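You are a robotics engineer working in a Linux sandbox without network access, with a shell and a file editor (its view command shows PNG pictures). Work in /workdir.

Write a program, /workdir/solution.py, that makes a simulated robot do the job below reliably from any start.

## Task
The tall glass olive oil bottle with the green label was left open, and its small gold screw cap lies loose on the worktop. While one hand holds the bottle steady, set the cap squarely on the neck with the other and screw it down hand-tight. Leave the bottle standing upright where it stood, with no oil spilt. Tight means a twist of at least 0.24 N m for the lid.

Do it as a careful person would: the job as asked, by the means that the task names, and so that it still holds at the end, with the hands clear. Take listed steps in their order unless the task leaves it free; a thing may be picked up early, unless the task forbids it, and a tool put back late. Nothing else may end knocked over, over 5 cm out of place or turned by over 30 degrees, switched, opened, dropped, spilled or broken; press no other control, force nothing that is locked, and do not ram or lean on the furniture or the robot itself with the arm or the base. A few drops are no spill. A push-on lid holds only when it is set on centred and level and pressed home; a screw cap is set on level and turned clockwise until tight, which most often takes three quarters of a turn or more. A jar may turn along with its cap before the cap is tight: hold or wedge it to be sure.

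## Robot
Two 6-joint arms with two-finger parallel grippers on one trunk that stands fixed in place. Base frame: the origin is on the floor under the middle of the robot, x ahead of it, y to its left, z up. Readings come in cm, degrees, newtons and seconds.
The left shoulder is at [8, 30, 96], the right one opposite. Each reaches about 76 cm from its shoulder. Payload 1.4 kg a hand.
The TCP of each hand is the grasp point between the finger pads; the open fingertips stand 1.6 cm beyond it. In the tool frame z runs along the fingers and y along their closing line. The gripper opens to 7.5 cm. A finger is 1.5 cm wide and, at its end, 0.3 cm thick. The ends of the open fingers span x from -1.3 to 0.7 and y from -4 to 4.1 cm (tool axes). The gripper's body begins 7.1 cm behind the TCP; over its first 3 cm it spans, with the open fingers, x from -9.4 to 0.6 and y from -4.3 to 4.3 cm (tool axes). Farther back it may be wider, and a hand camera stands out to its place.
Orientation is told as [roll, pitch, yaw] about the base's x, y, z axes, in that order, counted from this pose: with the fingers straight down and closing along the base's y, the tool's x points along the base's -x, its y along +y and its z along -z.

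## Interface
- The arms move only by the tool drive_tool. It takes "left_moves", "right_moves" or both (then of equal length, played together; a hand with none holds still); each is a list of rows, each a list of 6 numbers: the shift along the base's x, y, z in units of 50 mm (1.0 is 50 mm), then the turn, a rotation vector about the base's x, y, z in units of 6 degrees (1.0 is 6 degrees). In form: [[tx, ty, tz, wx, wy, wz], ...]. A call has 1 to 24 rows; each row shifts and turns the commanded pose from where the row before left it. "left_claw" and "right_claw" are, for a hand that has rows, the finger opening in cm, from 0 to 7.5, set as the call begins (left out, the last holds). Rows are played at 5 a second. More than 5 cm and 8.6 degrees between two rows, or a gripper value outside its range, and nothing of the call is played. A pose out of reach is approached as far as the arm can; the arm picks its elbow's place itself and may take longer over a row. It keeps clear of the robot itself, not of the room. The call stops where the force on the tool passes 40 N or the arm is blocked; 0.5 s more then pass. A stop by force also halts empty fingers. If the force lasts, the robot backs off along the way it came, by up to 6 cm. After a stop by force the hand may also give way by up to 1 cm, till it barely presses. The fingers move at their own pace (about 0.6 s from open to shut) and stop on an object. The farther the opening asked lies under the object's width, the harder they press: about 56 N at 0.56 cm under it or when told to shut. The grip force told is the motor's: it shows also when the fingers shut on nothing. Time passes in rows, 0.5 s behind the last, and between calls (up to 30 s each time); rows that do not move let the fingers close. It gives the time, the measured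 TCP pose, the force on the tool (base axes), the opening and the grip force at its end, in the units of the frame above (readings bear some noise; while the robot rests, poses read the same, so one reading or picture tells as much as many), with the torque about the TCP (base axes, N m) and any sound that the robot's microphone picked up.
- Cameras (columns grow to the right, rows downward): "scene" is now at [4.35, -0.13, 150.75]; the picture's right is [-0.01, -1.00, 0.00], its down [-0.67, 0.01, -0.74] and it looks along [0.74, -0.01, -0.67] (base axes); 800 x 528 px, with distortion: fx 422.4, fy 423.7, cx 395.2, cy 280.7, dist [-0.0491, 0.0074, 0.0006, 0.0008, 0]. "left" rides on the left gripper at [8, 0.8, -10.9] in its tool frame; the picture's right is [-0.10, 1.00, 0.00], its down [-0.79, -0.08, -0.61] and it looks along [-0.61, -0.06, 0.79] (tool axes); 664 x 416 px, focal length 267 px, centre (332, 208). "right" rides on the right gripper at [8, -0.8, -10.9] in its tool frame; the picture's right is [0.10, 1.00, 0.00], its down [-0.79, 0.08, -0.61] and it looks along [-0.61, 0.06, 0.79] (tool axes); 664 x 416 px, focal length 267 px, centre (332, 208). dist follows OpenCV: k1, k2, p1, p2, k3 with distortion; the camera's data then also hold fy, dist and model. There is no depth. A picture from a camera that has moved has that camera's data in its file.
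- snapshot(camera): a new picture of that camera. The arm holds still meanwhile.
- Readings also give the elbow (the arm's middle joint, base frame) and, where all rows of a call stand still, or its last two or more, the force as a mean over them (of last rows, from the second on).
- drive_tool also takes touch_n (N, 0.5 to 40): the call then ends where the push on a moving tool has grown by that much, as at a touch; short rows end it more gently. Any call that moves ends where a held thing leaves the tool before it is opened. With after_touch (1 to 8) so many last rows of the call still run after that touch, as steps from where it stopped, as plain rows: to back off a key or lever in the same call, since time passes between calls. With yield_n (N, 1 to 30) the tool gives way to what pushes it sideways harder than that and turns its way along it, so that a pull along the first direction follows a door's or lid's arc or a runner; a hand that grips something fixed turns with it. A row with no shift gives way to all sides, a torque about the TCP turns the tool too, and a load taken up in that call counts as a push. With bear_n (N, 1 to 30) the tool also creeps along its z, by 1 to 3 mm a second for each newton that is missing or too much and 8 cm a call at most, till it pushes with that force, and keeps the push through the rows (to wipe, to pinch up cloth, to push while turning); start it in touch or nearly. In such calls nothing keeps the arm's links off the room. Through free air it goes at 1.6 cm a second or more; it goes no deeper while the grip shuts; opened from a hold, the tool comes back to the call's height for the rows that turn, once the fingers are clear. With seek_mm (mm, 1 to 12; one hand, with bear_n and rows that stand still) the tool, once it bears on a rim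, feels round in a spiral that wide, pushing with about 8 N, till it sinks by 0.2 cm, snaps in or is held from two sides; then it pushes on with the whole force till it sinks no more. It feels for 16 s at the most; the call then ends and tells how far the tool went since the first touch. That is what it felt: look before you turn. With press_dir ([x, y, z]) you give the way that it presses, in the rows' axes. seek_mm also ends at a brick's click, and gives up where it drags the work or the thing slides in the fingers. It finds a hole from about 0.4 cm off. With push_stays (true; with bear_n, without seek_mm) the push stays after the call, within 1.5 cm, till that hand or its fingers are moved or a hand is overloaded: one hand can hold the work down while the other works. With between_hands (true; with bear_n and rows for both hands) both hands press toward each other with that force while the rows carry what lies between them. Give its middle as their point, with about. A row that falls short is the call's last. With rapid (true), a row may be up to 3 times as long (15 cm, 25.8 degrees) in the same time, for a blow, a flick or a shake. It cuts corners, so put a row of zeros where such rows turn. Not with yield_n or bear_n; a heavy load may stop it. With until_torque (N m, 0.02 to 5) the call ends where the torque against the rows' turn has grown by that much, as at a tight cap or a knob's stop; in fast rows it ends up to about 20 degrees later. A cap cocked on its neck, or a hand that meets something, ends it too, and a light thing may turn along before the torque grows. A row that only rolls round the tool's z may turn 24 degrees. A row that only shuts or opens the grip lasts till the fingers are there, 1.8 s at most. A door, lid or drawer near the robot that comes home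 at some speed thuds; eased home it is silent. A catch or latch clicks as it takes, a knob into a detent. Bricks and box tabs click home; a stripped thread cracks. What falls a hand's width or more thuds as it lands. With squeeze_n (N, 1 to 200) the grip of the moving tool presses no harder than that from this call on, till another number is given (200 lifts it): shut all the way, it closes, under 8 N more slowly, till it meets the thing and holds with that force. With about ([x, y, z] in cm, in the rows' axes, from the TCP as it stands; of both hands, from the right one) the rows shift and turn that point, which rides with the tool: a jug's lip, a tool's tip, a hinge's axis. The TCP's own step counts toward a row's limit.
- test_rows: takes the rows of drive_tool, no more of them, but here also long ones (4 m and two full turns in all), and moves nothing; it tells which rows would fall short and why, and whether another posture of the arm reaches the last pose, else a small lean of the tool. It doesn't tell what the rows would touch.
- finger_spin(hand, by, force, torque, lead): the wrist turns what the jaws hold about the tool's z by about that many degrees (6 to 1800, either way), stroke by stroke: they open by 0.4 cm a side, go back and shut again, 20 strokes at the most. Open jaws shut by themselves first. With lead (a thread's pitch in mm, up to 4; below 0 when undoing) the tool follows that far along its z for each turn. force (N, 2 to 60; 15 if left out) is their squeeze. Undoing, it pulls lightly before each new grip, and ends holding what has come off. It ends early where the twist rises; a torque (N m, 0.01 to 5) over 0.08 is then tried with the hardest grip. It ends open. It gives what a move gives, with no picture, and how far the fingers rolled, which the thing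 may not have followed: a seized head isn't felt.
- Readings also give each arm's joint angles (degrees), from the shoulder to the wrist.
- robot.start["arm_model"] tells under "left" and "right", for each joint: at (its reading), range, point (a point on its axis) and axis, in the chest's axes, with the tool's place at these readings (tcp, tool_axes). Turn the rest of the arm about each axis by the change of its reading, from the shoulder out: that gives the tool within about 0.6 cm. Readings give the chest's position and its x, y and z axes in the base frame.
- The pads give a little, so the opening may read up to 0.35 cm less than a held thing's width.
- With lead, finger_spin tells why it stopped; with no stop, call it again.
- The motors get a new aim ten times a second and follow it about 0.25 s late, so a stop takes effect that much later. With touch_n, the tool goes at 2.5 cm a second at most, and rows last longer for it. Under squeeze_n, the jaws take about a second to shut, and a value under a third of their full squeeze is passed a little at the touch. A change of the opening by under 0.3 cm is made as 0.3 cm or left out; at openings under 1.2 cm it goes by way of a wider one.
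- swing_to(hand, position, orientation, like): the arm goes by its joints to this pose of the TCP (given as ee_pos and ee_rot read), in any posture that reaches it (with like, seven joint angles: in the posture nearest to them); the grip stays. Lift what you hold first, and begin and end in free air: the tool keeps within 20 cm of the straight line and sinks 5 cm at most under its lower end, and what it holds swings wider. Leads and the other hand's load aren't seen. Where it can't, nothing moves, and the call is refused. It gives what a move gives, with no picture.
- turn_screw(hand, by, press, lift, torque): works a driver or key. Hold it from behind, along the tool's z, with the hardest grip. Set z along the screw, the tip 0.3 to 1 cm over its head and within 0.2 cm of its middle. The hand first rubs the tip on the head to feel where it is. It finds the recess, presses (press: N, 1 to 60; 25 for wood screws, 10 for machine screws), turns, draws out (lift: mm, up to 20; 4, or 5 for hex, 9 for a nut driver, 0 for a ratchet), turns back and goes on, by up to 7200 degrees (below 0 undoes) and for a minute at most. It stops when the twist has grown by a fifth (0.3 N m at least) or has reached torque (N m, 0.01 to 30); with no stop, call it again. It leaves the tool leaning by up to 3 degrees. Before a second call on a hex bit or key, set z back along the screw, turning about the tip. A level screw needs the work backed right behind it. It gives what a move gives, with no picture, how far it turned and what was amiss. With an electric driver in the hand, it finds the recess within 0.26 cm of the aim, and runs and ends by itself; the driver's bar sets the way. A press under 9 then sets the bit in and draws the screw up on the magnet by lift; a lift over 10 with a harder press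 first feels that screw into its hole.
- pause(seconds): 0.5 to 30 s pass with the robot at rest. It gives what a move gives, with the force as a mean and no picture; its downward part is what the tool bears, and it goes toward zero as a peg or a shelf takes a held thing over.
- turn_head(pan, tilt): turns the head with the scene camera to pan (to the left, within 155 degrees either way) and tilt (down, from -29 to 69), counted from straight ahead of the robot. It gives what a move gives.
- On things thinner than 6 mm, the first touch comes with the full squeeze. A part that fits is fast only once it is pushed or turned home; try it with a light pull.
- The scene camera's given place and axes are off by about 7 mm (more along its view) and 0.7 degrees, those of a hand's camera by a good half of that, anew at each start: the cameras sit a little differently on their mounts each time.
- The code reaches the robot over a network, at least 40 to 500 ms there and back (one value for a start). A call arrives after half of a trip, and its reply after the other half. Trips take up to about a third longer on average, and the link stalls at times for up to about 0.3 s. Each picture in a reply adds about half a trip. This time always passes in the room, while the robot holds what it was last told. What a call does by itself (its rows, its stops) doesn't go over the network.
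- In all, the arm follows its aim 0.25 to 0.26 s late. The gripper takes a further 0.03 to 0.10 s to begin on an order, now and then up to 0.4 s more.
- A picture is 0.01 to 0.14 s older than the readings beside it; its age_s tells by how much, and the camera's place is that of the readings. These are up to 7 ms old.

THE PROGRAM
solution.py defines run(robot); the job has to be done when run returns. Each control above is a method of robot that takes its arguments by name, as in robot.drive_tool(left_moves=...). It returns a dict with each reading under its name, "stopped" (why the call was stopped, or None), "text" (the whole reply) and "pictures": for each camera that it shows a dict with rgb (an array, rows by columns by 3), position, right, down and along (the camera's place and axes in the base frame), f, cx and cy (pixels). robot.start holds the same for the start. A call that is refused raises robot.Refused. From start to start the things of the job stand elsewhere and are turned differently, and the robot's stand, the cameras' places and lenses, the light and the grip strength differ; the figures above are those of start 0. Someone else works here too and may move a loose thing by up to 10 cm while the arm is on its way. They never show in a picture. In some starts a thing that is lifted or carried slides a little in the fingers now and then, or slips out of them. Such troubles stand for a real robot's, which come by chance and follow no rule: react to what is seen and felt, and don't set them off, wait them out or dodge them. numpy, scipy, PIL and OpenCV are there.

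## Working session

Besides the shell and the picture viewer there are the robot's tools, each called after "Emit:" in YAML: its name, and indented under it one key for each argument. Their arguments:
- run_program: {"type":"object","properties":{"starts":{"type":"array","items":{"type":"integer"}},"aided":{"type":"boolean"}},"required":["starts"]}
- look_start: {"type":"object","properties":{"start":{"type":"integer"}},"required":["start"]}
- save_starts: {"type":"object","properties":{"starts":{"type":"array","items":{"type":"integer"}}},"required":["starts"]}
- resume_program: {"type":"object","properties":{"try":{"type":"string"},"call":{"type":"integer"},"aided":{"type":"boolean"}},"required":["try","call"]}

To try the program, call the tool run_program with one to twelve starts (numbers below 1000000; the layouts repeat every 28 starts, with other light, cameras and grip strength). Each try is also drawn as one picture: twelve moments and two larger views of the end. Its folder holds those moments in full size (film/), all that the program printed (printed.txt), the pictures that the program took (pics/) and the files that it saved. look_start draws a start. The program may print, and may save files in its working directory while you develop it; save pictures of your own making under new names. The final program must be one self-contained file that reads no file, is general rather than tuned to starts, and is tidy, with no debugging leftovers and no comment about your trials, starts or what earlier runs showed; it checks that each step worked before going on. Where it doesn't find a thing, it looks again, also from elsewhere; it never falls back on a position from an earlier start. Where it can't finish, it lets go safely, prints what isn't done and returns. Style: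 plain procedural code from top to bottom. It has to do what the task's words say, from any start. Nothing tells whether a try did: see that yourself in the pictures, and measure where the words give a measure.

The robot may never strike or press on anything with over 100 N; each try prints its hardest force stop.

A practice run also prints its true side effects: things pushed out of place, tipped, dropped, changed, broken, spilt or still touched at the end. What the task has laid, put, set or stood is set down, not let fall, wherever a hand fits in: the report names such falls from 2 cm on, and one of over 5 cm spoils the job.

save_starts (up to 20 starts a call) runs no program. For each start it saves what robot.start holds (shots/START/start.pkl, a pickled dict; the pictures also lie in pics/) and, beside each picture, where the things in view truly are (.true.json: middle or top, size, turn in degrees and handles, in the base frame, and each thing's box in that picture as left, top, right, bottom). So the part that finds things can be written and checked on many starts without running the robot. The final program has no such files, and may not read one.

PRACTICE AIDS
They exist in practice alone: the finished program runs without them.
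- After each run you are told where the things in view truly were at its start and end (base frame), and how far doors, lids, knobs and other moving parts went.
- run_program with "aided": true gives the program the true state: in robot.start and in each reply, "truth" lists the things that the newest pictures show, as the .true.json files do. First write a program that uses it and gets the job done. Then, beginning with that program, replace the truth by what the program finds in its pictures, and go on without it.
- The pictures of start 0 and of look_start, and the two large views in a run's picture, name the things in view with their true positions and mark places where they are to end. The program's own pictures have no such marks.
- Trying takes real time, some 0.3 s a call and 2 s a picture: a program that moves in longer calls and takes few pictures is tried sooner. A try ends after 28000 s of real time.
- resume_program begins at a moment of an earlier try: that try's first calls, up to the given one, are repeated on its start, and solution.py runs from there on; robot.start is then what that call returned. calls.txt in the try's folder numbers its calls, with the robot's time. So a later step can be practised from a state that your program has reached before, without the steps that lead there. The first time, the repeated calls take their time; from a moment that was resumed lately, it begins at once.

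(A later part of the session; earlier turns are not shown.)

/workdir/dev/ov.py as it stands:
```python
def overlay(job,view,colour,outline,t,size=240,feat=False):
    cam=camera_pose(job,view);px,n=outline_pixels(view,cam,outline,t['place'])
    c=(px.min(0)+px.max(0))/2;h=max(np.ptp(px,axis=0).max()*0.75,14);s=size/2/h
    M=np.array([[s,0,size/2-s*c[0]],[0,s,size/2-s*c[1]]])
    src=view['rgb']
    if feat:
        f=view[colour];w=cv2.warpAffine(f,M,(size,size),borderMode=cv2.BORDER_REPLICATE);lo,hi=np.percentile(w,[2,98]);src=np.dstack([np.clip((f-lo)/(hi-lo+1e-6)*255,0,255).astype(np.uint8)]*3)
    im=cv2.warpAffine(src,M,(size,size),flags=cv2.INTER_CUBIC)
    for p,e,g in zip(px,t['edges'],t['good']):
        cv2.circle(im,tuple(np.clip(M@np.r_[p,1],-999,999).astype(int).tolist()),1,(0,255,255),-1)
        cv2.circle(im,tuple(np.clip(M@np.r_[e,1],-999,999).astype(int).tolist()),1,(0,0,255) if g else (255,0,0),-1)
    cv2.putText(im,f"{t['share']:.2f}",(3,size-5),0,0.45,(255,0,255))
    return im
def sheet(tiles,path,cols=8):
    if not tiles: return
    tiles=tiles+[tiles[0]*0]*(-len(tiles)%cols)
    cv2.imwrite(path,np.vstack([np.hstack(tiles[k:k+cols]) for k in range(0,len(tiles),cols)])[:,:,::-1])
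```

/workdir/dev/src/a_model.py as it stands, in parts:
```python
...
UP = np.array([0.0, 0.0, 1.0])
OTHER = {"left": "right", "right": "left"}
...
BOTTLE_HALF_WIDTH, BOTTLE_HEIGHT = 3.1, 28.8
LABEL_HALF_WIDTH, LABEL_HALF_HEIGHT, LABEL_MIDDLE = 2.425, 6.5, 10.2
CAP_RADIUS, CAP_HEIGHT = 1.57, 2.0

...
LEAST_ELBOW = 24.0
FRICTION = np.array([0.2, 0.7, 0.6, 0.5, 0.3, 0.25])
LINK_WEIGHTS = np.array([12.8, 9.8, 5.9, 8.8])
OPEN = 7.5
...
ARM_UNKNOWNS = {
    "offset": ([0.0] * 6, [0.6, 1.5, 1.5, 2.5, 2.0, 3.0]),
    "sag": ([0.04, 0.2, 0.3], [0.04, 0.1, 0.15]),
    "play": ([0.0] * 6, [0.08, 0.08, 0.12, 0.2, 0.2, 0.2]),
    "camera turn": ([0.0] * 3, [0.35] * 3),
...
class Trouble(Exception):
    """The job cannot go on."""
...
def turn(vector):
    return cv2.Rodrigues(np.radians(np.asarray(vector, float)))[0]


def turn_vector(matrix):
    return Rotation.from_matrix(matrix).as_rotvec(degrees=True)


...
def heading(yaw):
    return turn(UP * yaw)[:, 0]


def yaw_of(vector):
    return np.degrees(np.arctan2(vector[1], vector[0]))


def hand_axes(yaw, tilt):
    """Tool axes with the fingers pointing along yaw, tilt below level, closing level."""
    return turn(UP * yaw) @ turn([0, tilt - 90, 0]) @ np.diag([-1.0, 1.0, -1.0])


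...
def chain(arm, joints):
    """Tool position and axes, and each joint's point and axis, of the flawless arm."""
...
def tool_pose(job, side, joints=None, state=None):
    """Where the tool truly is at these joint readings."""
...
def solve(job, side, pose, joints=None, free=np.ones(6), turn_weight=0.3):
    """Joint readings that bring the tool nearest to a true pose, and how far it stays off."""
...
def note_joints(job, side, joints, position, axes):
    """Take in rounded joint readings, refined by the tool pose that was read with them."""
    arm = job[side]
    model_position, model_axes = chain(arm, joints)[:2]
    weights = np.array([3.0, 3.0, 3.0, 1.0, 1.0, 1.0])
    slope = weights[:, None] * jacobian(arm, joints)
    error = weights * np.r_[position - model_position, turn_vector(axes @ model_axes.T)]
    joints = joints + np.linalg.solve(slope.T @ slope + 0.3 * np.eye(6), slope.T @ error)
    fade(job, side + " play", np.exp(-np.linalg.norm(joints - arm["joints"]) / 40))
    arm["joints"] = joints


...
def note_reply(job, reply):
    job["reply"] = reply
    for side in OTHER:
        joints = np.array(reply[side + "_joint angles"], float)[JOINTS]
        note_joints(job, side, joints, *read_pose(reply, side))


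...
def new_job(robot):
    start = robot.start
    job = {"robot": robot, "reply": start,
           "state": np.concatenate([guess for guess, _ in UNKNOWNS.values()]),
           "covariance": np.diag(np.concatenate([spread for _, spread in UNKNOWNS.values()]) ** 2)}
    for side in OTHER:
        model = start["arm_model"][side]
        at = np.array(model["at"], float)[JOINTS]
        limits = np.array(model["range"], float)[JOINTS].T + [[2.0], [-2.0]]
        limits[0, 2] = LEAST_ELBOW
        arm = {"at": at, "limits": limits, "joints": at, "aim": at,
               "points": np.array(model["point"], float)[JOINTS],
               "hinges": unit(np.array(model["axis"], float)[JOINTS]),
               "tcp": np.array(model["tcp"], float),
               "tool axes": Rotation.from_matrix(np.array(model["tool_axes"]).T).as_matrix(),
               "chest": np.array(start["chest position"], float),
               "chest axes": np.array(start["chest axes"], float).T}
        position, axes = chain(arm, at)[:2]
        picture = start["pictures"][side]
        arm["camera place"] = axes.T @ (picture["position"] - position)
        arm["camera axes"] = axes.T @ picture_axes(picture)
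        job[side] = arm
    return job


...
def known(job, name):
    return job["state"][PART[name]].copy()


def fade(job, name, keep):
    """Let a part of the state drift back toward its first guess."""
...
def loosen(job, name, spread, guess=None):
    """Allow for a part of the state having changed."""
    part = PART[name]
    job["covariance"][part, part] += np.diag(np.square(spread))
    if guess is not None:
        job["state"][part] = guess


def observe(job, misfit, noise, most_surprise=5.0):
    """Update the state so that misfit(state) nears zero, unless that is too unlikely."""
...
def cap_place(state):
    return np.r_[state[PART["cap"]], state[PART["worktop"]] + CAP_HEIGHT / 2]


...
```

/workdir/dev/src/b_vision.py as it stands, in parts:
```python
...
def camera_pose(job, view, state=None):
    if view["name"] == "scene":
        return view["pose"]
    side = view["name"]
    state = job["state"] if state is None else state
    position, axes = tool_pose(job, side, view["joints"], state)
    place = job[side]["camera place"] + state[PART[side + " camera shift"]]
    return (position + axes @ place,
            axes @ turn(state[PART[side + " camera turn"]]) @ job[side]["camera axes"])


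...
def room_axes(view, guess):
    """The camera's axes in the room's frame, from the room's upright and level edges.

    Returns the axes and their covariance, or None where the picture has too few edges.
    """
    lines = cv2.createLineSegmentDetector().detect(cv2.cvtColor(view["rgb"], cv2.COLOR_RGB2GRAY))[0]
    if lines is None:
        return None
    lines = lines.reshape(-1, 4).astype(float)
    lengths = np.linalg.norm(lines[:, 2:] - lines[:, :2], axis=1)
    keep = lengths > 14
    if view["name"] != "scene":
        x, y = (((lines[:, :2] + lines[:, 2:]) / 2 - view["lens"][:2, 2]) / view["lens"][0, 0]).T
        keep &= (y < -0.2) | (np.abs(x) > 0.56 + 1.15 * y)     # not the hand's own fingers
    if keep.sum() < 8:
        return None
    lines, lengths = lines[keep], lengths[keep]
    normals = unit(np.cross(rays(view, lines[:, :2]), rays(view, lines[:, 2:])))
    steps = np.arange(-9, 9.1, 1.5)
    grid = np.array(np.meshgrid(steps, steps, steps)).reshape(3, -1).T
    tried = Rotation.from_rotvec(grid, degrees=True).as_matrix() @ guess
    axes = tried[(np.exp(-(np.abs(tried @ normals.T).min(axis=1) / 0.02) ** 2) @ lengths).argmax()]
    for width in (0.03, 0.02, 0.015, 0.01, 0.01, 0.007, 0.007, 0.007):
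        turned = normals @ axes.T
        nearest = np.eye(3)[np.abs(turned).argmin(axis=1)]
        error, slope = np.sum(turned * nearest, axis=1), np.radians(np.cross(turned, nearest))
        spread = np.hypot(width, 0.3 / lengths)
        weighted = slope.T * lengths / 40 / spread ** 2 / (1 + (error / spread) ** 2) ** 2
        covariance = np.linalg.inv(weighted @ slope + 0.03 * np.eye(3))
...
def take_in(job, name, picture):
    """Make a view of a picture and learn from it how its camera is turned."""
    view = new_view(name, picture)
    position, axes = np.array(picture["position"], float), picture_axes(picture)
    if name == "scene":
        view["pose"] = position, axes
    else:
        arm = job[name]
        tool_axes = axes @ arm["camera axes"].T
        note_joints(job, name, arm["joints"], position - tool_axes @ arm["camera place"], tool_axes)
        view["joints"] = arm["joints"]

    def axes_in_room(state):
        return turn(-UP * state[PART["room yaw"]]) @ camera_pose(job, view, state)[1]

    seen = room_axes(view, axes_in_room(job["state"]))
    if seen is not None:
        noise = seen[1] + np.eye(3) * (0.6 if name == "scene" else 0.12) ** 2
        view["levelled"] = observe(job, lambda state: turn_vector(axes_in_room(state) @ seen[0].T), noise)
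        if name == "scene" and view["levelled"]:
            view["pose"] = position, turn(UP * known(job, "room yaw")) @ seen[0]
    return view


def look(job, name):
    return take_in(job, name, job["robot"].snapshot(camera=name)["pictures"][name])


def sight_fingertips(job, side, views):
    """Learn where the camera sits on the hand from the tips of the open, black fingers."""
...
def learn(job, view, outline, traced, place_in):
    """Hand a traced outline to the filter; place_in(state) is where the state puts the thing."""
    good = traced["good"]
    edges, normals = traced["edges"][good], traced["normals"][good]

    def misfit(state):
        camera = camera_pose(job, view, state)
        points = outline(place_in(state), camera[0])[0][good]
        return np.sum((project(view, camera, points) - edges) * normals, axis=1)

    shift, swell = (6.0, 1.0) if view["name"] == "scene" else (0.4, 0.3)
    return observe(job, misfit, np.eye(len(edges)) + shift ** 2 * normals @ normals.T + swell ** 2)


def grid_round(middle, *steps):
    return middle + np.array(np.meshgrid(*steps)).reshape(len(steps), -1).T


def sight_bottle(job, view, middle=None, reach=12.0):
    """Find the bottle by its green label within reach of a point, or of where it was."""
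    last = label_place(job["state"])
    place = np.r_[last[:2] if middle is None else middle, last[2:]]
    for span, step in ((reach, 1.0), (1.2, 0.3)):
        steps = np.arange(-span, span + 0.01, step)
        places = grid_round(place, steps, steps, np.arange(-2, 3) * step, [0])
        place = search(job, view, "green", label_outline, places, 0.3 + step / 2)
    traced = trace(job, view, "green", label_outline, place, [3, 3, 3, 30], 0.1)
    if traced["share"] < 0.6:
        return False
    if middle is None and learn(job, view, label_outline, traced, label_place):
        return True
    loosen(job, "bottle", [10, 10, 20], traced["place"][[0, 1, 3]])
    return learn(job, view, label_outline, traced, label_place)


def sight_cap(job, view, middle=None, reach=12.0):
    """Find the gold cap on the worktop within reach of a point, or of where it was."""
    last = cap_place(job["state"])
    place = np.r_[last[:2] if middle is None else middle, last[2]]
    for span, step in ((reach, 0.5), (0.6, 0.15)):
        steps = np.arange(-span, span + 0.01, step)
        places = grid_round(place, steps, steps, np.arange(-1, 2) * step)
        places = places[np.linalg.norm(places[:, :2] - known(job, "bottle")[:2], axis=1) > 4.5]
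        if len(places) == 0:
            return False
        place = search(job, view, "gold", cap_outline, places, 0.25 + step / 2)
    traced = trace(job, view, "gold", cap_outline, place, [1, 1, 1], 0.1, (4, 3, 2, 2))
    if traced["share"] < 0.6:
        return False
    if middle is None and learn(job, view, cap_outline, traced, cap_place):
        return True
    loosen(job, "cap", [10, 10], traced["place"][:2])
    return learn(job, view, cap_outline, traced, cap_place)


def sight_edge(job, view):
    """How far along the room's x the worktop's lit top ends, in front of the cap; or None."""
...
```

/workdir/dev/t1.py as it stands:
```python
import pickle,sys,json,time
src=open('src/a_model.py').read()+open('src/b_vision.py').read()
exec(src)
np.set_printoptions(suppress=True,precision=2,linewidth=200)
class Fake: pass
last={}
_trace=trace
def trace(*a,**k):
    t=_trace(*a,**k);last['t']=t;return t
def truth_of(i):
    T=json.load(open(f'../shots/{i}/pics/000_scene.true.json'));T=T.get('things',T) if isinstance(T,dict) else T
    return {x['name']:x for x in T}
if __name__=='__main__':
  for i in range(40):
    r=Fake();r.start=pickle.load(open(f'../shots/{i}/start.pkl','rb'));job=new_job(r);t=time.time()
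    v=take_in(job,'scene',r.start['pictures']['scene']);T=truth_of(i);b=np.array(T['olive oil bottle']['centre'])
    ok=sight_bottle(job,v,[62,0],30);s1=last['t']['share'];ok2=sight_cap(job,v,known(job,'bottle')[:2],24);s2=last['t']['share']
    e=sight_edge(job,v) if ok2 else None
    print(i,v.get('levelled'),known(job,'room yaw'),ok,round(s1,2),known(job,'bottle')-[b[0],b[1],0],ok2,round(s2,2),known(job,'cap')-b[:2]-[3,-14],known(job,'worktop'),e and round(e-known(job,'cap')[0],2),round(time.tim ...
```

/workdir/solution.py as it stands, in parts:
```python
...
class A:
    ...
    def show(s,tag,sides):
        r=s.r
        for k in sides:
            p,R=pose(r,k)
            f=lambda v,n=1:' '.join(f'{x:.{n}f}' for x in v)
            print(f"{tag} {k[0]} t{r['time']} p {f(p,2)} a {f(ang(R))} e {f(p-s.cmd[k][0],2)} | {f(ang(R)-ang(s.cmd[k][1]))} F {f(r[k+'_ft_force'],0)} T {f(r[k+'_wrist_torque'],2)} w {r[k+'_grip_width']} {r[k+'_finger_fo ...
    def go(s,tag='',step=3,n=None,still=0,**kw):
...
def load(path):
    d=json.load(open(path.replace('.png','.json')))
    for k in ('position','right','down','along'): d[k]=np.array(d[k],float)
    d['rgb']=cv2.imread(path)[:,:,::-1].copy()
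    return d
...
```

```bash
cd /workdir/dev; python3 - <<'E'
s=open('src/a_model.py').read()
s=s.replace("LABEL_HALF_WIDTH, LABEL_HALF_HEIGHT, LABEL_MIDDLE = 2.425, 6.5, 10.2","LABEL_HALF_WIDTH, LABEL_HALF_HEIGHT, LABEL_MIDDLE = 2.545, 6.775, 10.0")
s=s.replace("CAP_RADIUS, CAP_HEIGHT = 1.57, 2.0","CAP_RADIUS, CAP_HEIGHT = 1.525, 2.0")
s=s.replace("FRICTION = np.array([0.2, 0.7, 0.6, 0.5, 0.3, 0.25])","BACKLASH = np.array([0.14, 0.0, 0.0, 0.0, 0.05, 0.0])\nFRICTION = np.array([0.2, 0.7, 0.6, 0.5, 0.3, 0.25]) + BACKLASH")
s=s.replace('[0.6, 1.5, 1.5, 2.5, 2.0, 3.0]','[0.6, 2.0, 2.5, 3.0, 2.0, 3.0]')
s=s.replace('''    "play": ([0.0] * 6, [0.08, 0.08, 0.12, 0.2, 0.2, 0.2]),''','''    "play": ([0.0] * 6, [0.15, 0.2, 0.3, 0.4, 0.3, 0.3]),''')
s=s.replace('''    fade(job, side + " play", np.exp(-np.linalg.norm(joints - arm["joints"]) / 40))
    arm["joints"] = joints
''','''    fade(job, side + " play", np.exp(-np.linalg.norm(joints - arm["motors"]) / 80))
    arm["motors"], arm["joints"] = joints, np.clip(arm["joints"], joints - BACKLASH, joints + BACKLASH)
''')
s=s.replace('''"joints": at, "aim": at,''','''"motors": at, "joints": at, "aim": at,''')
s=s.replace('''    job = {"robot": robot, "reply": start,''','''    job = {"robot": robot, "reply": start, "edge": None,''')
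open('src/a_model.py','w').write(s)
s=open('src/b_vision.py').read()
s=s.replace('note_joints(job, name, arm["joints"], position','note_joints(job, name, arm["motors"], position')
s=s.replace('''    shift, swell = (6.0, 1.0) if view["name"] == "scene" else (0.4, 0.3)
    return observe(job, misfit, np.eye(len(edges)) + shift ** 2 * normals @ normals.T + swell ** 2)
''','''    if view["name"] == "scene":
        return observe(job, lambda state: (place_in(state) - traced["place"])[:2], np.eye(2) * 2.0 ** 2)
    return observe(job, misfit, np.eye(len(edges)) + 0.5 ** 2 * normals @ normals.T + 0.3 ** 2)
''')
s=s.replace('''    loosen(job, "bottle", [10, 10, 20], traced["place"][[0, 1, 3]])''','''    loosen(job, "bottle", [10, 10, 20], traced["place"][[0, 1, 3]])''')
s=s.replace('''    for span, step in ((reach, 0.5), (0.6, 0.15)):
        steps = np.arange(-span, span + 0.01, step)
        places = grid_round(place, steps, steps, np.arange(-1, 2) * step)''','''    for span, step in ((reach, 0.5), (0.6, 0.15)):
        steps = np.arange(-span, span + 0.01, step)
        places = grid_round(place, steps, steps, np.arange(-2, 3) * step)''')
open('src/b_vision.py','w').write(s)
E
cat > src/c_motion.py <<'E'

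# ---------------------------------------------------------------- room to move

def hand_balls(pose, opening):
    """Balls that cover a hand: their middles and radii. The first two are the fingertips."""
    half = opening / 2
    balls = np.array([[-0.3, -half, 0.6, 1.0], [-0.3, half, 0.6, 1.0],
                      [-1.5, -half - 0.3, -3.5, 1.8], [-1.5, half + 0.3, -3.5, 1.8],
                      [-4.4, -1.5, -10.0, 5.0], [-4.4, 1.5, -10.0, 5.0], [-6.0, 0.0, -17.0, 5.5],
                      [4.0, 0.0, -11.5, 1.3], [8.0, 0.0, -11.2, 2.3]])
    return pose[0] + balls[:, :3] @ pose[1].T, balls[:, 3]


def bottle_room(job, pose, opening=OPEN):
    middles, radii = hand_balls(pose, opening)
    height = middles[:, 2] - known(job, "worktop")
    aside = np.linalg.norm(middles[:, :2] - known(job, "bottle")[:2], axis=1)
    body = np.hypot(np.maximum(aside - 4.2, 0), np.maximum(height - 22, 0))
    neck = np.hypot(np.maximum(aside - 1.5, 0), np.maximum(height - BOTTLE_HEIGHT, 0))
    return (np.minimum(body, neck) - radii).min()


def worktop_room(job, pose, first_ball=0):
    middles, radii = hand_balls(pose, OPEN)
    before = job["edge"] - middles @ heading(known(job, "room yaw")[0])
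    above = middles[:, 2] - known(job, "worktop")
    outside = np.where((before > 0) & (above > 0), np.hypot(before, above), np.maximum(before, above))
    return (outside - radii)[first_ball:].min()


def hands_room(pose, other_pose):
    (middles, radii), (others, other_radii) = hand_balls(pose, OPEN), hand_balls(other_pose, OPEN)
    return (np.linalg.norm(middles[:, None] - others, axis=2) - radii[:, None] - other_radii).min()


def room(job, side, pose):
    return min(bottle_room(job, pose), worktop_room(job, pose), hands_room(pose, tool_pose(job, OTHER[side])))


def outward(job, side, point):
    """The yaw from the shoulder to a point."""
    return yaw_of(point - chain(job[side], job[side]["joints"])[2][0])


def reaches(job, side, *poses):
    return all(solve(job, side, pose)[1] < 0.05 for pose in poses)


# ---------------------------------------------------------------- moving

def line(start, end, step):
    """Poses on the straight way from one pose to another, step cm or twice as many degrees apart."""
    shift, swing = end[0] - start[0], turn_vector(end[1] @ start[1].T)
    count = int(max(np.linalg.norm(shift), np.linalg.norm(swing) / 2) / step) + 1
    return [(start[0] + shift * share, turn(swing * share) @ start[1])
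            for share in np.arange(1, count + 1) / count]


def drive(job, side, aims, **options):
    """Send an arm's motors through these aims. Returns why it was stopped, or None."""
    arm, rows = job[side], []
    position, axes = chain(arm, arm["aim"])[:2]
    for aim in aims:
        next_position, next_axes = chain(arm, aim)[:2]
        row = np.r_[(next_position - position) / 5, turn_vector(next_axes @ axes.T) / 6]
        parts = int(max(np.linalg.norm(row[:3]) / 0.9, np.linalg.norm(row[3:]) / 1.35)) + 1
        rows += [(row / parts).tolist()] * parts
        position, axes = next_position, next_axes
    for first in range(0, len(rows), 24):
        reply = job["robot"].drive_tool(**{side + "_moves": rows[first:first + 24]}, **options)
        note_reply(job, reply)
        stopped = reply["stopped"] or next((key for key in reply if "as far as" in key), None)
        if stopped:
            arm["aim"] = arm["motors"]
            return stopped
    arm["aim"] = aims[-1]
    return None


def follow(job, side, poses, push=np.zeros(6), **options):
    """Lead the tool through true poses, with each motor aimed ahead by its friction."""
    arm = job[side]
    goal, aims = arm["joints"], []
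    lead = np.clip(arm["aim"] - arm["joints"] - push, -FRICTION, FRICTION)
    for pose in poses:
        last, goal = goal, solve(job, side, pose, goal)[0]
        lead = np.clip(lead + 5 * (goal - last), -FRICTION, FRICTION)
        aims.append(goal + lead + push)
    return drive(job, side, aims + aims[-1:], **options)


def settle(job, side, pose, tolerance=0.15):
    """Nudge the motors till the tool rests at the pose. Returns how far it stays off."""
    arm = job[side]
    for attempt in range(6):
        position, axes = tool_pose(job, side)
        miss = np.linalg.norm(pose[0] - position)
        if attempt == 5 or miss < tolerance and np.linalg.norm(turn_vector(pose[1] @ axes.T)) < 0.8:
            return miss
        # The shoulder sticks, so the last millimetres are left to the other joints.
        free = np.array([1, attempt == 0 or miss > 0.5, 1, 1, 1, 1])
        error = solve(job, side, pose, free=free, turn_weight=0.1)[0] - arm["joints"]
        way, lag = np.sign(error), arm["aim"] - arm["joints"]
        aim = arm["joints"] + error + way * np.clip(way * lag, 0.8 * FRICTION, 2.5 * FRICTION)
        aim = np.where(np.abs(error) > 0.1 * FRICTION, aim, arm["aim"])
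        drive(job, side, [(arm["aim"] + aim) / 2, aim, aim])


def go(job, side, pose, step=2.5):
    stopped = follow(job, side, line(tool_pose(job, side), pose, step))
    if stopped and "left the tool" not in stopped:
        raise Trouble(f"the {side} arm was stopped on its way: {stopped}")


def travel(job, side, pose):
    """Go to a pose in free air: straight if there is room, else drawn back and raised on the way."""
    start = tool_pose(job, side)
    needed = min(3.0, room(job, side, start) - 0.1, room(job, side, pose) - 0.1)
    back_start, back_end = (heading(outward(job, side, end[0])) for end in (start, pose))
    routes = [[pose]]
    for back, rise in ((0, 5), (6, 5), (12, 5), (18, 8)):
        leave = start[0] - back * back_start + rise * UP, start[1]
        arrive = pose[0] - back * back_end + rise * UP, pose[1]
        routes += [[leave, pose], [arrive, pose], [leave, arrive, pose]]
    best, best_room = None, -np.inf
    for route in routes:
        poses = [step for a, b in zip([start] + route, route) for step in line(a, b, 2.5)]
        least = min(room(job, side, step) for step in poses)
        if least > best_room and reaches(job, side, *route[:-1]):
            best, best_room = route, least
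            if least >= needed:
                break
    if best_room < min(needed, 1.0) - 0.5:
        raise Trouble(f"the {side} hand has no free way")
    for waypoint in best:
        go(job, side, waypoint)


def grip(job, side, opening, squeeze=None):
    """Set the fingers, let them get there and return the opening that they reached."""
    options = {side + "_claw": opening} if squeeze is None else {side + "_claw": opening, "squeeze_n": squeeze}
    drive(job, side, [job[side]["aim"]] * (6 if squeeze else 3), **options)
    return job["reply"][side + "_grip_width"]

E
cat > hooks.py <<'E'

# ---- DEV HOOKS
import pickle as _pk, time as _tm
np.set_printoptions(suppress=True, precision=2, linewidth=220)
LOG=[];TILES=[];OUT=open('log.txt','w');TRUTH={}
def say(*a): print(*a,file=OUT,flush=True)
def ang(R):
    z=R[:,2];yaw=yaw_of(z);tilt=-np.degrees(np.arcsin(z[2]));return np.array([yaw,tilt,turn_vector(hand_axes(yaw,tilt).T@R)[2]])
class Spy:
    def __init__(s,r): s.r=r;s.start=r.start;s.Refused=r.Refused;s.n=0;LOG.append(('start',{},r.start));s.truth(r.start)
    def truth(s,r):
        t=r.get('truth');t=t.get('things',t) if isinstance(t,dict) else t
        TRUTH.clear();TRUTH.update({x['name']:x for x in t or []})
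    def __getattr__(s,k):
        def f(**kw):
            r=getattr(s.r,k)(**kw);s.n+=1;LOG.append((k,kw,r))
            if k=='snapshot': s.truth(r)
            return r
        return f
def _wrap(name,after):
    f=globals()[name]
    def g(*a,**k):
        r=f(*a,**k);after(r,*a,**k);return r
    globals()[name]=g
def _drive(r,job,side,aims,**o):
    p,R=tool_pose(job,side);y=job['reply']
    say(f"#{job['robot'].n} t{y['time']} {side[0]} n{len(aims)} p",p,'a',ang(R).round(1),'lag',job[side]['aim']-job[side]['motors'],'F',np.round(y[side+'_ft_force']),'T',np.array(y[side+'_wrist_torque']),'w',y[side+'_grip_width'],o or '',r or '',*[f'{k}: {y[k]}' for k in y if not k.startswith(('left_','right_','chest','head','time','text','stopped','pictures','truth'))])
def _look(r,job,name):
    say(f"#{job['robot'].n} look",name,r.get('levelled'),*[(k[:3],v['centre'],v['yaw'],v['tilt']) for k,v in TRUTH.items() if k in('lid','olive oil bottle')])
    LOG.append(('state',dict(name=name,joints=r.get('joints')),job['state'].copy()))
def _trace(t,job,view,colour,outline,place,*a,**k):
    im=overlay(job,view,colour,outline,t);cv2.putText(im,f"{job['robot'].n} {view['name'][0]}",(3,14),0,0.5,(255,0,255));TILES.append(im);say('   trace',colour,round(t['share'],2),t['place'])
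def _learn(r,job,view,outline,t,place_in): say('   learn',r,'->',place_in(job['state']))
_wrap('drive',_drive);_wrap('look',_look);_wrap('trace',_trace);_wrap('learn',_learn)
_wrap('settle',lambda r,job,side,pose,*a,**k:say('   settled',round(r,2),tool_pose(job,side)[0]-pose[0],turn_vector(tool_pose(job,side)[1]@pose[1].T)))
_wrap('sight_edge',lambda r,*a:say('   edge',r));_wrap('sight_fingertips',lambda r,job,side,v:say('   tips',r,known(job,side+' camera shift')))
_run=run
def run(robot):
    try: _run(Spy(robot))
    finally:
        _pk.dump(LOG,open('log.pkl','wb'))
        for i in range(0,len(TILES),48): sheet(TILES[i:i+48],f'traces{i//48}.png')
E
cat > build.sh <<'E'
#!/bin/bash
# build.sh [extra files...] : dev build with hooks
cd /workdir/dev; cat src/a_model.py src/b_vision.py src/c_motion.py "$@" ov.py hooks.py > ../solution.py; python3 -m py_compile ../solution.py
E
chmod +x build.sh
cat > e4.py <<'E'
def run(robot):
    job=new_job(robot)
    v=take_in(job,'scene',robot.start['pictures']['scene'])
    sight_bottle(job,v,[62,0],30);sight_cap(job,v,known(job,'bottle')[:2],24);job['edge']=sight_edge(job,v)
    views={s:[take_in(job,s,robot.start['pictures'][s])] for s in OTHER}
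    for s,y in (('left',28),('right',-28)):
        go(job,s,(np.array([36,y,105.]),hand_axes(-np.sign(y)*10,60)));views[s].append(look(job,s))
    s='right';c=cap_place(job['state']);az=outward(job,s,c);u=heading(az)
    travel(job,s,(c-14*u+14*UP,hand_axes(az,40)));v=look(job,s);views[s].append(v);sight_fingertips(job,s,views[s]);sight_bottle(job,v);sight_cap(job,v);job['edge']=sight_edge(job,v) or job['edge']
    c=cap_place(job['state']);tilt=next(t for t in (50,45,40,35,30,25) if reaches(job,s,(c+3*UP,hand_axes(az,t))));say('tilt',tilt)
    travel(job,s,(c-4*u+6*UP,hand_axes(az,tilt)));v=look(job,s);sight_cap(job,v)
    c=cap_place(job['state']);P=(c+2.5*UP,hand_axes(az,tilt));go(job,s,P,1);settle(job,s,P);v=look(job,s);sight_cap(job,v)
    c=cap_place(job['state']);P=(c+0.7*UP,hand_axes(az,tilt));go(job,s,P,.5);settle(job,s,P);look(job,s)
    grip(job,s,0,40);look(job,s);go(job,s,(c+6*UP-2*u,P[1]),1);look(job,s)
    rng=np.random.default_rng(1);n=0;first=None
    while n<44:
        p=np.array([rng.uniform(40,c[0]),rng.uniform(-36,c[1]-6),rng.uniform(93,124)]);R=hand_axes(outward(job,s,p)+rng.uniform(-30,30),rng.uniform(-8,50))@turn([0,0,rng.uniform(-15,15)])
        P=(p,R)
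        if n%11==10: P=first
        if not reaches(job,s,P) or room(job,s,P)<4: continue
        first=first or P;n+=1
        travel(job,s,P)
        if n%2: settle(job,s,P)
        look(job,s)
    P=(c+5*UP-4*u,hand_axes(az,tilt));travel(job,s,P);go(job,s,(c+0.7*UP-4*u,P[1]),.5);grip(job,s,7.5);go(job,s,P)
E
./build.sh e4.py
```

```text
(no output)
```

Emit:
run_program:
  starts: [2,17,1]
  aided: true

```text
start 2: the program crashed; ended at 0 s after 0 calls; force stops 0; side effects: none; picture: runs/006_start2/film.png
truly, at the start (base frame, cm): olive oil bottle middle [57.0, 10.0, 105.4], turned -90.0 degrees; lid middle [60.0, -4.0, 92.0], turned -90.0 degrees; top tool unit drawer middle [74.2, 24.9, 78.6], slid to 0.0 (shut 0.0, open 47.5); crockery cupboard door middle [54.4, -27.2, 51.4], turned to 0.0 degrees (shut 0.0, open 108.0); second tool unit drawer middle [74.2, 24.9, 64.1], slid to 0.0 (shut 0.0, open 47.5)
truly, at the end (base frame, cm): olive oil bottle middle [57.0, 10.0, 105.4], turned -90.0 degrees; lid middle [60.0, -4.0, 92.0], turned -90.0 degrees; top tool unit drawer middle [74.2, 24.9, 78.6], slid to 0.0 (shut 0.0, open 47.5); crockery cupboard door middle [54.4, -27.2, 51.4], turned to 0.0 degrees (shut 0.0, open 108.0); second tool unit drawer middle [74.2, 24.9, 64.1], slid to 0.0 (shut 0.0, open 47.5)
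truly, parts that move: top tool unit drawer slides from 0 (shut) to 475 (open) mm: 0 at the start, 0 to 0 on the way, 0 at the end; crockery cupboard door turns from 0 (shut) to 108 (open) degrees: 0 at the start, 0 to 0 on the way, 0 at the end; second tool unit drawer slides from 0 (shut) to 475 (open) mm: 0 at the start, 0 to 0 on the way, 0 at the end
Traceback (most recent call last):
  File "solution.py", line 794, in run
    try: _run(Spy(robot))
         ~~~~^^^^^^^^^^^^
  File "solution.py", line 717, in run
    sight_bottle(job,v,[62,0],30);sight_cap(job,v,known(job,'bottle')[:2],24);job['edge']=sight_edge(job,v)
                                  ~~~~~~~~~^^^^^^^^^^^^^^^^^^^^^^^^^^^^^^^^^^
  File "solution.py", line 545, in sight_cap
    place = search(job, view, "gold", cap_outline, places, 0.25 + step / 2)
  File "solution.py", line 447, in search
    within, beyond = [sample(view[colour], project(view, camera, middles + spokes + step * unit(spokes)))
                      ~~~~~~^^^^^^^^^^^^^^^^^^^^^^^^^^^^^^^^^^^^^^^^^^^^^^^^^^^^^^^^^^^^^^^^^^^^^^^^^^^^^
  File "solution.py", line 290, in sample
    return cv2.remap(image, pixels.astype(np.float32), None, cv2.INTER_LINEAR,
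           ~~~~~~~~~^^^^^^^^^^^^^^^^^^^^^^^^^^^^^^^^^^^^^^^^^^^^^^^^^^^^^^^^^^
cv2.error: OpenCV(4.12.0) /io/opencv/modules/imgproc/src/imgwarp.cpp:1713: error: (-215:Assertion failed) dst.cols < SHRT_MAX && dst.rows < SHRT_MAX && src.cols < SHRT_MAX && src.rows < SHRT_MAX in function 'remap'

start 17: the program crashed; ended at 0 s after 0 calls; force stops 0; side effects: none; picture: runs/006_start17/film.png
truly, at the start (base frame, cm): olive oil bottle middle [62.0, 0.0, 105.4], turned -90.0 degrees; oven temperature dial middle [55.2, 53.0, 81.8], turned to 0.0 degrees (shut 0.0, open 260.0); lid middle [65.0, -14.0, 92.0], turned -90.0 degrees; crockery cupboard door middle [59.4, -37.2, 51.4], turned to 0.0 degrees (shut 0.0, open 108.0); top tool unit drawer middle [79.2, 14.9, 78.6], slid to 0.0 (shut 0.0, open 47.5)
truly, at the end (base frame, cm): olive oil bottle middle [62.0, 0.0, 105.4], turned -90.0 degrees; oven temperature dial middle [55.2, 53.0, 81.8], turned to 0.0 degrees (shut 0.0, open 260.0); lid middle [65.0, -14.0, 92.0], turned -90.0 degrees; crockery cupboard door middle [59.4, -37.2, 51.4], turned to 0.0 degrees (shut 0.0, open 108.0); top tool unit drawer middle [79.2, 14.9, 78.6], slid to 0.0 (shut 0.0, open 47.5)
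truly, parts that move: oven temperature dial turns from 0 (shut) to 260 (open) degrees: 0 at the start, 0 to 0 on the way, 0 at the end; crockery cupboard door turns from 0 (shut) to 108 (open) degrees: 0 at the start, 0 to 0 on the way, 0 at the end; top tool unit drawer slides from 0 (shut) to 475 (open) mm: 0 at the start, 0 to 0 on the way, 0 at the end
Traceback (most recent call last):
  File "solution.py", line 794, in run
    try: _run(Spy(robot))
         ~~~~^^^^^^^^^^^^
  File "solution.py", line 717, in run
    sight_bottle(job,v,[62,0],30);sight_cap(job,v,known(job,'bottle')[:2],24);job['edge']=sight_edge(job,v)
                                  ~~~~~~~~~^^^^^^^^^^^^^^^^^^^^^^^^^^^^^^^^^^
  File "solution.py", line 545, in sight_cap
    place = search(job, view, "gold", cap_outline, places, 0.25 + step / 2)
  File "solution.py", line 447, in search
    within, beyond = [sample(view[colour], project(view, camera, middles + spokes + step * unit(spokes)))
                      ~~~~~~^^^^^^^^^^^^^^^^^^^^^^^^^^^^^^^^^^^^^^^^^^^^^^^^^^^^^^^^^^^^^^^^^^^^^^^^^^^^^
  File "solution.py", line 290, in sample
    return cv2.remap(image, pixels.astype(np.float32), None, cv2.INTER_LINEAR,
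           ~~~~~~~~~^^^^^^^^^^^^^^^^^^^^^^^^^^^^^^^^^^^^^^^^^^^^^^^^^^^^^^^^^^
cv2.error: OpenCV(4.12.0) /io/opencv/modules/imgproc/src/imgwarp.cpp:1713: error: (-215:Assertion failed) dst.cols < SHRT_MAX && dst.rows < SHRT_MAX && src.cols < SHRT_MAX && src.rows < SHRT_MAX in function 'remap'

start 1: the program crashed; ended at 0 s after 0 calls; force stops 0; side effects: none; picture: runs/006_start1/film.png
truly, at the start (base frame, cm): olive oil bottle middle [57.0, -5.0, 105.4], turned -90.0 degrees; oven temperature dial middle [50.2, 48.0, 81.8], turned to 0.0 degrees (shut 0.0, open 260.0); lid middle [60.0, -19.0, 92.0], turned -90.0 degrees; top tool unit drawer middle [74.2, 9.9, 78.6], slid to 0.0 (shut 0.0, open 47.5); crockery cupboard door middle [54.4, -42.2, 51.4], turned to 0.0 degrees (shut 0.0, open 108.0)
truly, at the end (base frame, cm): olive oil bottle middle [57.0, -5.0, 105.4], turned -90.0 degrees; oven temperature dial middle [50.2, 48.0, 81.8], turned to 0.0 degrees (shut 0.0, open 260.0); lid middle [60.0, -19.0, 92.0], turned -90.0 degrees; top tool unit drawer middle [74.2, 9.9, 78.6], slid to 0.0 (shut 0.0, open 47.5); crockery cupboard door middle [54.4, -42.2, 51.4], turned to 0.0 degrees (shut 0.0, open 108.0)
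truly, parts that move: oven temperature dial turns from 0 (shut) to 260 (open) degrees: 0 at the start, 0 to 0 on the way, 0 at the end; top tool unit drawer slides from 0 (shut) to 475 (open) mm: 0 at the start, 0 to 0 on the way, 0 at the end; crockery cupboard door turns from 0 (shut) to 108 (open) degrees: 0 at the start, 0 to 0 on the way, 0 at the end
Traceback (most recent call last):
  File "solution.py", line 794, in run
    try: _run(Spy(robot))
         ~~~~^^^^^^^^^^^^
  File "solution.py", line 717, in run
    sight_bottle(job,v,[62,0],30);sight_cap(job,v,known(job,'bottle')[:2],24);job['edge']=sight_edge(job,v)
                                  ~~~~~~~~~^^^^^^^^^^^^^^^^^^^^^^^^^^^^^^^^^^
  File "solution.py", line 545, in sight_cap
    place = search(job, view, "gold", cap_outline, places, 0.25 + step / 2)
  File "solution.py", line 447, in search
    within, beyond = [sample(view[colour], project(view, camera, middles + spokes + step * unit(spokes)))
                      ~~~~~~^^^^^^^^^^^^^^^^^^^^^^^^^^^^^^^^^^^^^^^^^^^^^^^^^^^^^^^^^^^^^^^^^^^^^^^^^^^^^
  File "solution.py", line 290, in sample
    return cv2.remap(image, pixels.astype(np.float32), None, cv2.INTER_LINEAR,
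           ~~~~~~~~~^^^^^^^^^^^^^^^^^^^^^^^^^^^^^^^^^^^^^^^^^^^^^^^^^^^^^^^^^^
cv2.error: OpenCV(4.12.0) /io/opencv/modules/imgproc/src/imgwarp.cpp:1713: error: (-215:Assertion failed) dst.cols < SHRT_MAX && dst.rows < SHRT_MAX && src.cols < SHRT_MAX && src.rows < SHRT_MAX in function 'remap'
```

```bash
cd /workdir/dev; python3 - <<'E'
s=open('src/b_vision.py').read()
s=s.replace('''    return cv2.remap(image, pixels.astype(np.float32), None, cv2.INTER_LINEAR,
                     borderMode=cv2.BORDER_CONSTANT, borderValue=np.nan)
''','''    return np.concatenate([
        cv2.remap(image, pixels[first:first + 30000].astype(np.float32), None, cv2.INTER_LINEAR,
                  borderMode=cv2.BORDER_CONSTANT, borderValue=np.nan)
        for first in range(0, len(pixels), 30000)])
''')
open('src/b_vision.py','w').write(s)
E
cat > mock.py <<'E'
"""kinematic mock: python3 mock.py START  (runs ../solution.py with sightings stubbed by the truth)"""
import sys,pickle,os,json,numpy as np
os.makedirs('/tmp/mock',exist_ok=True);os.chdir('/tmp/mock')
def main(st,capshift=(0,0),botshift=(0,0)):
    G={};exec(open('/workdir/solution.py').read(),G);Rot=G['Rotation']
    S=pickle.load(open(f'/workdir/shots/{st}/start.pkl','rb'))
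    T=json.load(open(f'/workdir/shots/{st}/pics/000_scene.true.json'));T=T.get('things',T) if isinstance(T,dict) else T
    b0=np.array([x for x in T if x['name']=='olive oil bottle'][0]['centre']);W=dict(cap=b0[:2]+[3,-14]+capshift,b=b0[:2]+botshift,held=None)
    class R:
        start=S;Refused=Exception
    r=R();J=G['new_job'](r);J['state'][:]=0;cmd={s:G['chain'](J[s],J[s]['at'])[:2] for s in('left','right')};q={s:J[s]['at'].copy() for s in cmd};w={s:7.5 for s in cmd};tm=[0]
    def reply():
        o=dict(stopped=None,text='',time=round(tm[0],1),pictures={})
        for s in cmd:
            p,A=G['chain'](J[s],q[s])[:2];o.update({s+'_ee_pos':p.round(2),s+'_ee_rot':Rot.from_matrix(A@np.diag([-1.,1,-1])).as_euler('xyz',degrees=True).round(1),s+'_joint angles':np.insert(q[s],2,0).round(1),s+'_ft_force':np.zeros(3),s+'_wrist_torque':np.zeros(3),s+'_grip_width':w[s],s+'_finger_force':0})
        return o
    def drive_tool(**k):
        for s in cmd:
            if s+'_moves' in k: assert 1<=len(k[s+'_moves'])<=24
            for row in k.get(s+'_moves',[]):
                row=np.array(row);assert np.linalg.norm(row[:3])<=1 and np.linalg.norm(row[3:])*6<=8.6;tm[0]+=.2
                cmd[s]=(cmd[s][0]+5*row[:3],G['turn'](6*row[3:])@cmd[s][1]);a,e=G['solve'](J,s,cmd[s],q[s]);f=G['FRICTION']-G['BACKLASH'];q[s]=np.clip(q[s],a-f,a+f)
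                if e>1: print('OUT OF REACH',s,e,a)
            if s+'_claw' in k:
                z=G['chain'](J[s],q[s])[0][2];w[s]=max(k[s+'_claw'],6.27 if 97<z<112 else 3.0)
        tm[0]+=.8;return reply()
    def snapshot(camera):
        p=dict(S['pictures'][camera])
        if camera!='scene':
            P,A=G['chain'](J[camera],q[camera])[:2];C=A@J[camera]['camera axes'];p.update(position=P+A@J[camera]['camera place'],right=C[:,0],down=C[:,1],along=C[:,2])
        return dict(pictures={camera:p})
    r.drive_tool=drive_tool;r.snapshot=snapshot;r.turn_head=lambda **k:reply();r.pause=lambda **k:reply()
    def setter(name,val):
        def f(job,view,*a,**k):
            if name=='cap' and 'cap seen' in W: return True
            job['state'][G['PART'][name]]=val();W[name+' seen']=1;P=G['PART'][name];job['covariance'][P,P]=np.eye(len(val()))*.01;return True
        return f
    G.update(room_axes=lambda *a:None,sight_bottle=setter('bottle',lambda:np.r_[W['b'],0]),sight_cap=setter('cap',lambda:W['cap']),sight_edge=lambda *a:b0[0]-7.2,sight_fingertips=lambda *a:True,sight_neck=lambda *a,**k:True,sight_held_cap=lambda *a,**k:True)
    G['run'](r);return tm[0],G
if __name__=='__main__':
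    for st in sys.argv[1:]: print(st,main(int(st))[0])
E
./build.sh e4.py; python3 t1.py | head -3; time python3 mock.py 2; head -30 /tmp/mock/log.txt | cut -c1-170
```

```text
0 True [0.1] True 0.9 [0.22 0.62 4.23] True 1.0 [-0.56  0.53] [91.] -9.61 0.8
1 True [0.46] True 0.77 [-1.71 -0.17 -0.95] True 1.0 [-0.14 -0.13] [91.] -10.65 0.7
2 True [0.2] True 0.85 [-1.58  0.83  7.28] True 0.94 [-0.64  0.43] [91.] -9.51 0.7
2 151.99999999999994
#1 t2.4 l n8 p [ 36.  28. 105.] a [-10.  60.   0.] lag [ 0.19 -0.7  -0.6   0.49 -0.3  -0.23] F [0. 0. 0.] T [0. 0. 0.] w 7.5  
#2 look left None
#3 t4.8 r n8 p [ 36. -28. 105.] a [10. 60. -0.] lag [ 0.19 -0.7  -0.6   0.49 -0.3  -0.23] F [0. 0. 0.] T [0. 0. 0.] w 7.5  
#4 look right None
#5 t7.6 r n10 p [ 47.39 -10.08 106.01] a [25.7 40.  -0. ] lag [ 0.2   0.72 -0.61 -0.49  0.26 -0.27] F [0. 0. 0.] T [0. 0. 0.] w 7.5  
#6 look right None
tilt 50
#7 t9.8 r n7 p [56.4  -5.74 98.  ] a [25.6 50.  -0. ] lag [ 0.18  0.69 -0.58  0.48  0.1  -0.26] F [0. 0. 0.] T [0. 0. 0.] w 7.5  
#8 look right None
#9 t12.0 r n7 p [60.01 -4.   94.5 ] a [25.6 50.  -0. ] lag [ 0.14  0.69 -0.59  0.51 -0.14 -0.27] F [0. 0. 0.] T [0. 0. 0.] w 7.5  
   settled 0.01 [ 0.01 -0.   -0.  ] [-0.02 -0.01 -0.03]
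#10 look right None
#11 t13.8 r n5 p [60.  -4.  92.7] a [25.6 50.  -0. ] lag [ 0.08 -0.69  0.6  -0.51 -0.34 -0.28] F [0. 0. 0.] T [0. 0. 0.] w 7.5  
   settled 0.01 [-0. -0.  0.] [-0.01 -0.   -0.04]
#12 look right None
#13 t15.8 r n6 p [60.  -4.  92.7] a [25.7 50.   0. ] lag [ 0.08 -0.69  0.6  -0.51 -0.34 -0.28] F [0. 0. 0.] T [0. 0. 0.] w 3.0 {'right_claw': 0, 'squeeze_n': 40} 
#14 look right None
#15 t18.0 r n7 p [58.2  -4.86 98.  ] a [25.7 50.   0. ] lag [ 0.04 -0.7  -0.6   0.52 -0.34 -0.28] F [0. 0. 0.] T [0. 0. 0.] w 3.0  
#16 look right None
#17 t21.0 r n11 p [ 50.23 -11.29  97.47] a [49.9 10.1 -2.3] lag [-0.19 -0.7   0.61 -0.54 -0.25  0.27] F [0. 0. 0.] T [0. 0. 0.] w 3.0  
   settled 0.0 [-0.  0.  0.] [-0.01  0.01  0.04]
#18 look right None
#19 t25.2 r n17 p [ 56.58 -25.61 110.04] a [-23.3  35.7   1.2] lag [-0.18  0.7  -0.58  0.48  0.38  0.28] F [0. 0. 0.] T [0. 0. 0.] w 3.0  
#20 look right None
#21 t28.4 r n12 p [ 46.6 -15.5 102.4] a [16.9 -0.2 -2.9] lag [ 0.19  0.69  0.6  -0.48 -0.31 -0.25] F [0. 0. 0.] T [0. 0. 0.] w 3.0  
   settled 0.0 [0. 0. 0.] [ 0.   -0.01 -0.  ]
#22 look right None
#23 t31.2 r n10 p [ 44.06 -29.18 116.26] a [-12.   20.2  14.4] lag [-0.2   0.69 -0.58  0.46  0.29  0.24] F [0. 0. 0.] T [0. 0. 0.] w 3.0  
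#24 look right None
#25 t34.0 r n10 p [ 59.23 -17.13 109.78] a [ 0.3  1.3 14.1] lag [ 0.21  0.7  -0.59 -0.52 -0.26 -0.23] F [0. 0. 0.] T [0. 0. 0.] w 3.0  
real	0m5.589s
user	0m5.709s
sys	0m0.077s
```

Emit:
run_program:
  starts: [2,17,1]
  aided: true

```text
start 2: the program ran to its end; ended at 231 s after 170 calls; force stops 1, the hardest at 40 N; side effects: oil/cap on the floor; picture: runs/007_start2/film.png
truly, at the start (base frame, cm): olive oil bottle middle [57.0, 10.0, 105.4], turned -90.0 degrees; lid middle [60.0, -4.0, 92.0], turned -90.0 degrees; top tool unit drawer middle [74.2, 24.9, 78.6], slid to 0.0 (shut 0.0, open 47.5); crockery cupboard door middle [54.4, -27.2, 51.4], turned to 0.0 degrees (shut 0.0, open 108.0); second tool unit drawer middle [74.2, 24.9, 64.1], slid to 0.0 (shut 0.0, open 47.5)
truly, at the end (base frame, cm): olive oil bottle middle [57.0, 10.0, 105.4], turned -90.0 degrees; measuring jug middle [92.0, -8.0, 98.2], turned -70.0 degrees; top tool unit drawer middle [74.2, 24.9, 78.6], slid to 0.0 (shut 0.0, open 47.5); kitchen scale tare button middle [84.4, -38.5, 92.9], slid to -0.0 (shut 0.0, open 0.2); kitchen scale middle [93.0, -33.0, 91.9], turned -90.0 degrees; tongs middle [101.7, 9.4, 92.5], turned -2.0 degrees; second tool unit drawer middle [74.2, 24.9, 64.1], slid to 0.0 (shut 0.0, open 47.5)
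truly, parts that move: top tool unit drawer slides from 0 (shut) to 475 (open) mm: 0 at the start, 0 to 0 on the way, 0 at the end; crockery cupboard door turns from 0 (shut) to 108 (open) degrees: 0 at the start, 0 to 0 on the way, 0 at the end; second tool unit drawer slides from 0 (shut) to 475 (open) mm: 0 at the start, 0 to 0 on the way, 0 at the end; oven temperature dial turns from 0 (shut) to 260 (open) degrees: 0 at the start, 0 to 0 on the way, 0 at the end; kitchen scale tare button slides from 0 (shut) to 2 (open) mm: -0 at the start, -0 to -0 on the way, -0 at the end

start 17: the program ran to its end; ended at 239 s after 160 calls; force stops 0; side effects: none; picture: runs/007_start17/film.png
truly, at the start (base frame, cm): olive oil bottle middle [62.0, 0.0, 105.4], turned -90.0 degrees; oven temperature dial middle [55.2, 53.0, 81.8], turned to 0.0 degrees (shut 0.0, open 260.0); lid middle [65.0, -14.0, 92.0], turned -90.0 degrees; crockery cupboard door middle [59.4, -37.2, 51.4], turned to 0.0 degrees (shut 0.0, open 108.0); top tool unit drawer middle [79.2, 14.9, 78.6], slid to 0.0 (shut 0.0, open 47.5)
truly, at the end (base frame, cm): olive oil bottle middle [62.0, 0.0, 105.4], turned -90.0 degrees; lid middle [61.5, -14.8, 92.0], turned -88.0 degrees; measuring jug middle [97.0, -18.0, 98.2], turned -70.0 degrees; top tool unit drawer middle [79.2, 14.9, 78.6], slid to 0.0 (shut 0.0, open 47.5); oven temperature dial middle [55.2, 53.0, 81.8], turned to 0.0 degrees (shut 0.0, open 260.0)
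truly, parts that move: oven temperature dial turns from 0 (shut) to 260 (open) degrees: 0 at the start, 0 to 0 on the way, 0 at the end; crockery cupboard door turns from 0 (shut) to 108 (open) degrees: 0 at the start, 0 to 0 on the way, 0 at the end; top tool unit drawer slides from 0 (shut) to 475 (open) mm: 0 at the start, 0 to 0 on the way, 0 at the end; kitchen scale tare button slides from 0 (shut) to 2 (open) mm: -0 at the start, -0 to -0 on the way, -0 at the end; second tool unit drawer slides from 0 (shut) to 475 (open) mm: 0 at the start, 0 to 0 on the way, 0 at the end

start 1: the program ran to its end; ended at 209 s after 156 calls; force stops 0; side effects: oil/cap on the floor; picture: runs/007_start1/film.png
truly, at the start (base frame, cm): olive oil bottle middle [57.0, -5.0, 105.4], turned -90.0 degrees; oven temperature dial middle [50.2, 48.0, 81.8], turned to 0.0 degrees (shut 0.0, open 260.0); lid middle [60.0, -19.0, 92.0], turned -90.0 degrees; top tool unit drawer middle [74.2, 9.9, 78.6], slid to 0.0 (shut 0.0, open 47.5); crockery cupboard door middle [54.4, -42.2, 51.4], turned to 0.0 degrees (shut 0.0, open 108.0)
truly, at the end (base frame, cm): olive oil bottle middle [57.0, -5.0, 105.4], turned -90.0 degrees; oven temperature dial middle [50.2, 48.0, 81.8], turned to 0.0 degrees (shut 0.0, open 260.0); measuring jug middle [92.0, -23.0, 98.2], turned -70.0 degrees; top tool unit drawer middle [74.2, 9.9, 78.6], slid to 0.0 (shut 0.0, open 47.5); kitchen scale tare button middle [84.4, -53.5, 92.9], slid to -0.0 (shut 0.0, open 0.2)
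truly, parts that move: oven temperature dial turns from 0 (shut) to 260 (open) degrees: 0 at the start, 0 to 0 on the way, 0 at the end; top tool unit drawer slides from 0 (shut) to 475 (open) mm: 0 at the start, 0 to 0 on the way, 0 at the end; crockery cupboard door turns from 0 (shut) to 108 (open) degrees: 0 at the start, 0 to 0 on the way, 0 at the end; kitchen scale tare button slides from 0 (shut) to 2 (open) mm: -0 at the start, -0 to -0 on the way, -0 at the end; second tool unit drawer slides from 0 (shut) to 475 (open) mm: 0 at the start, 0 to 0 on the way, 0 at the end
```

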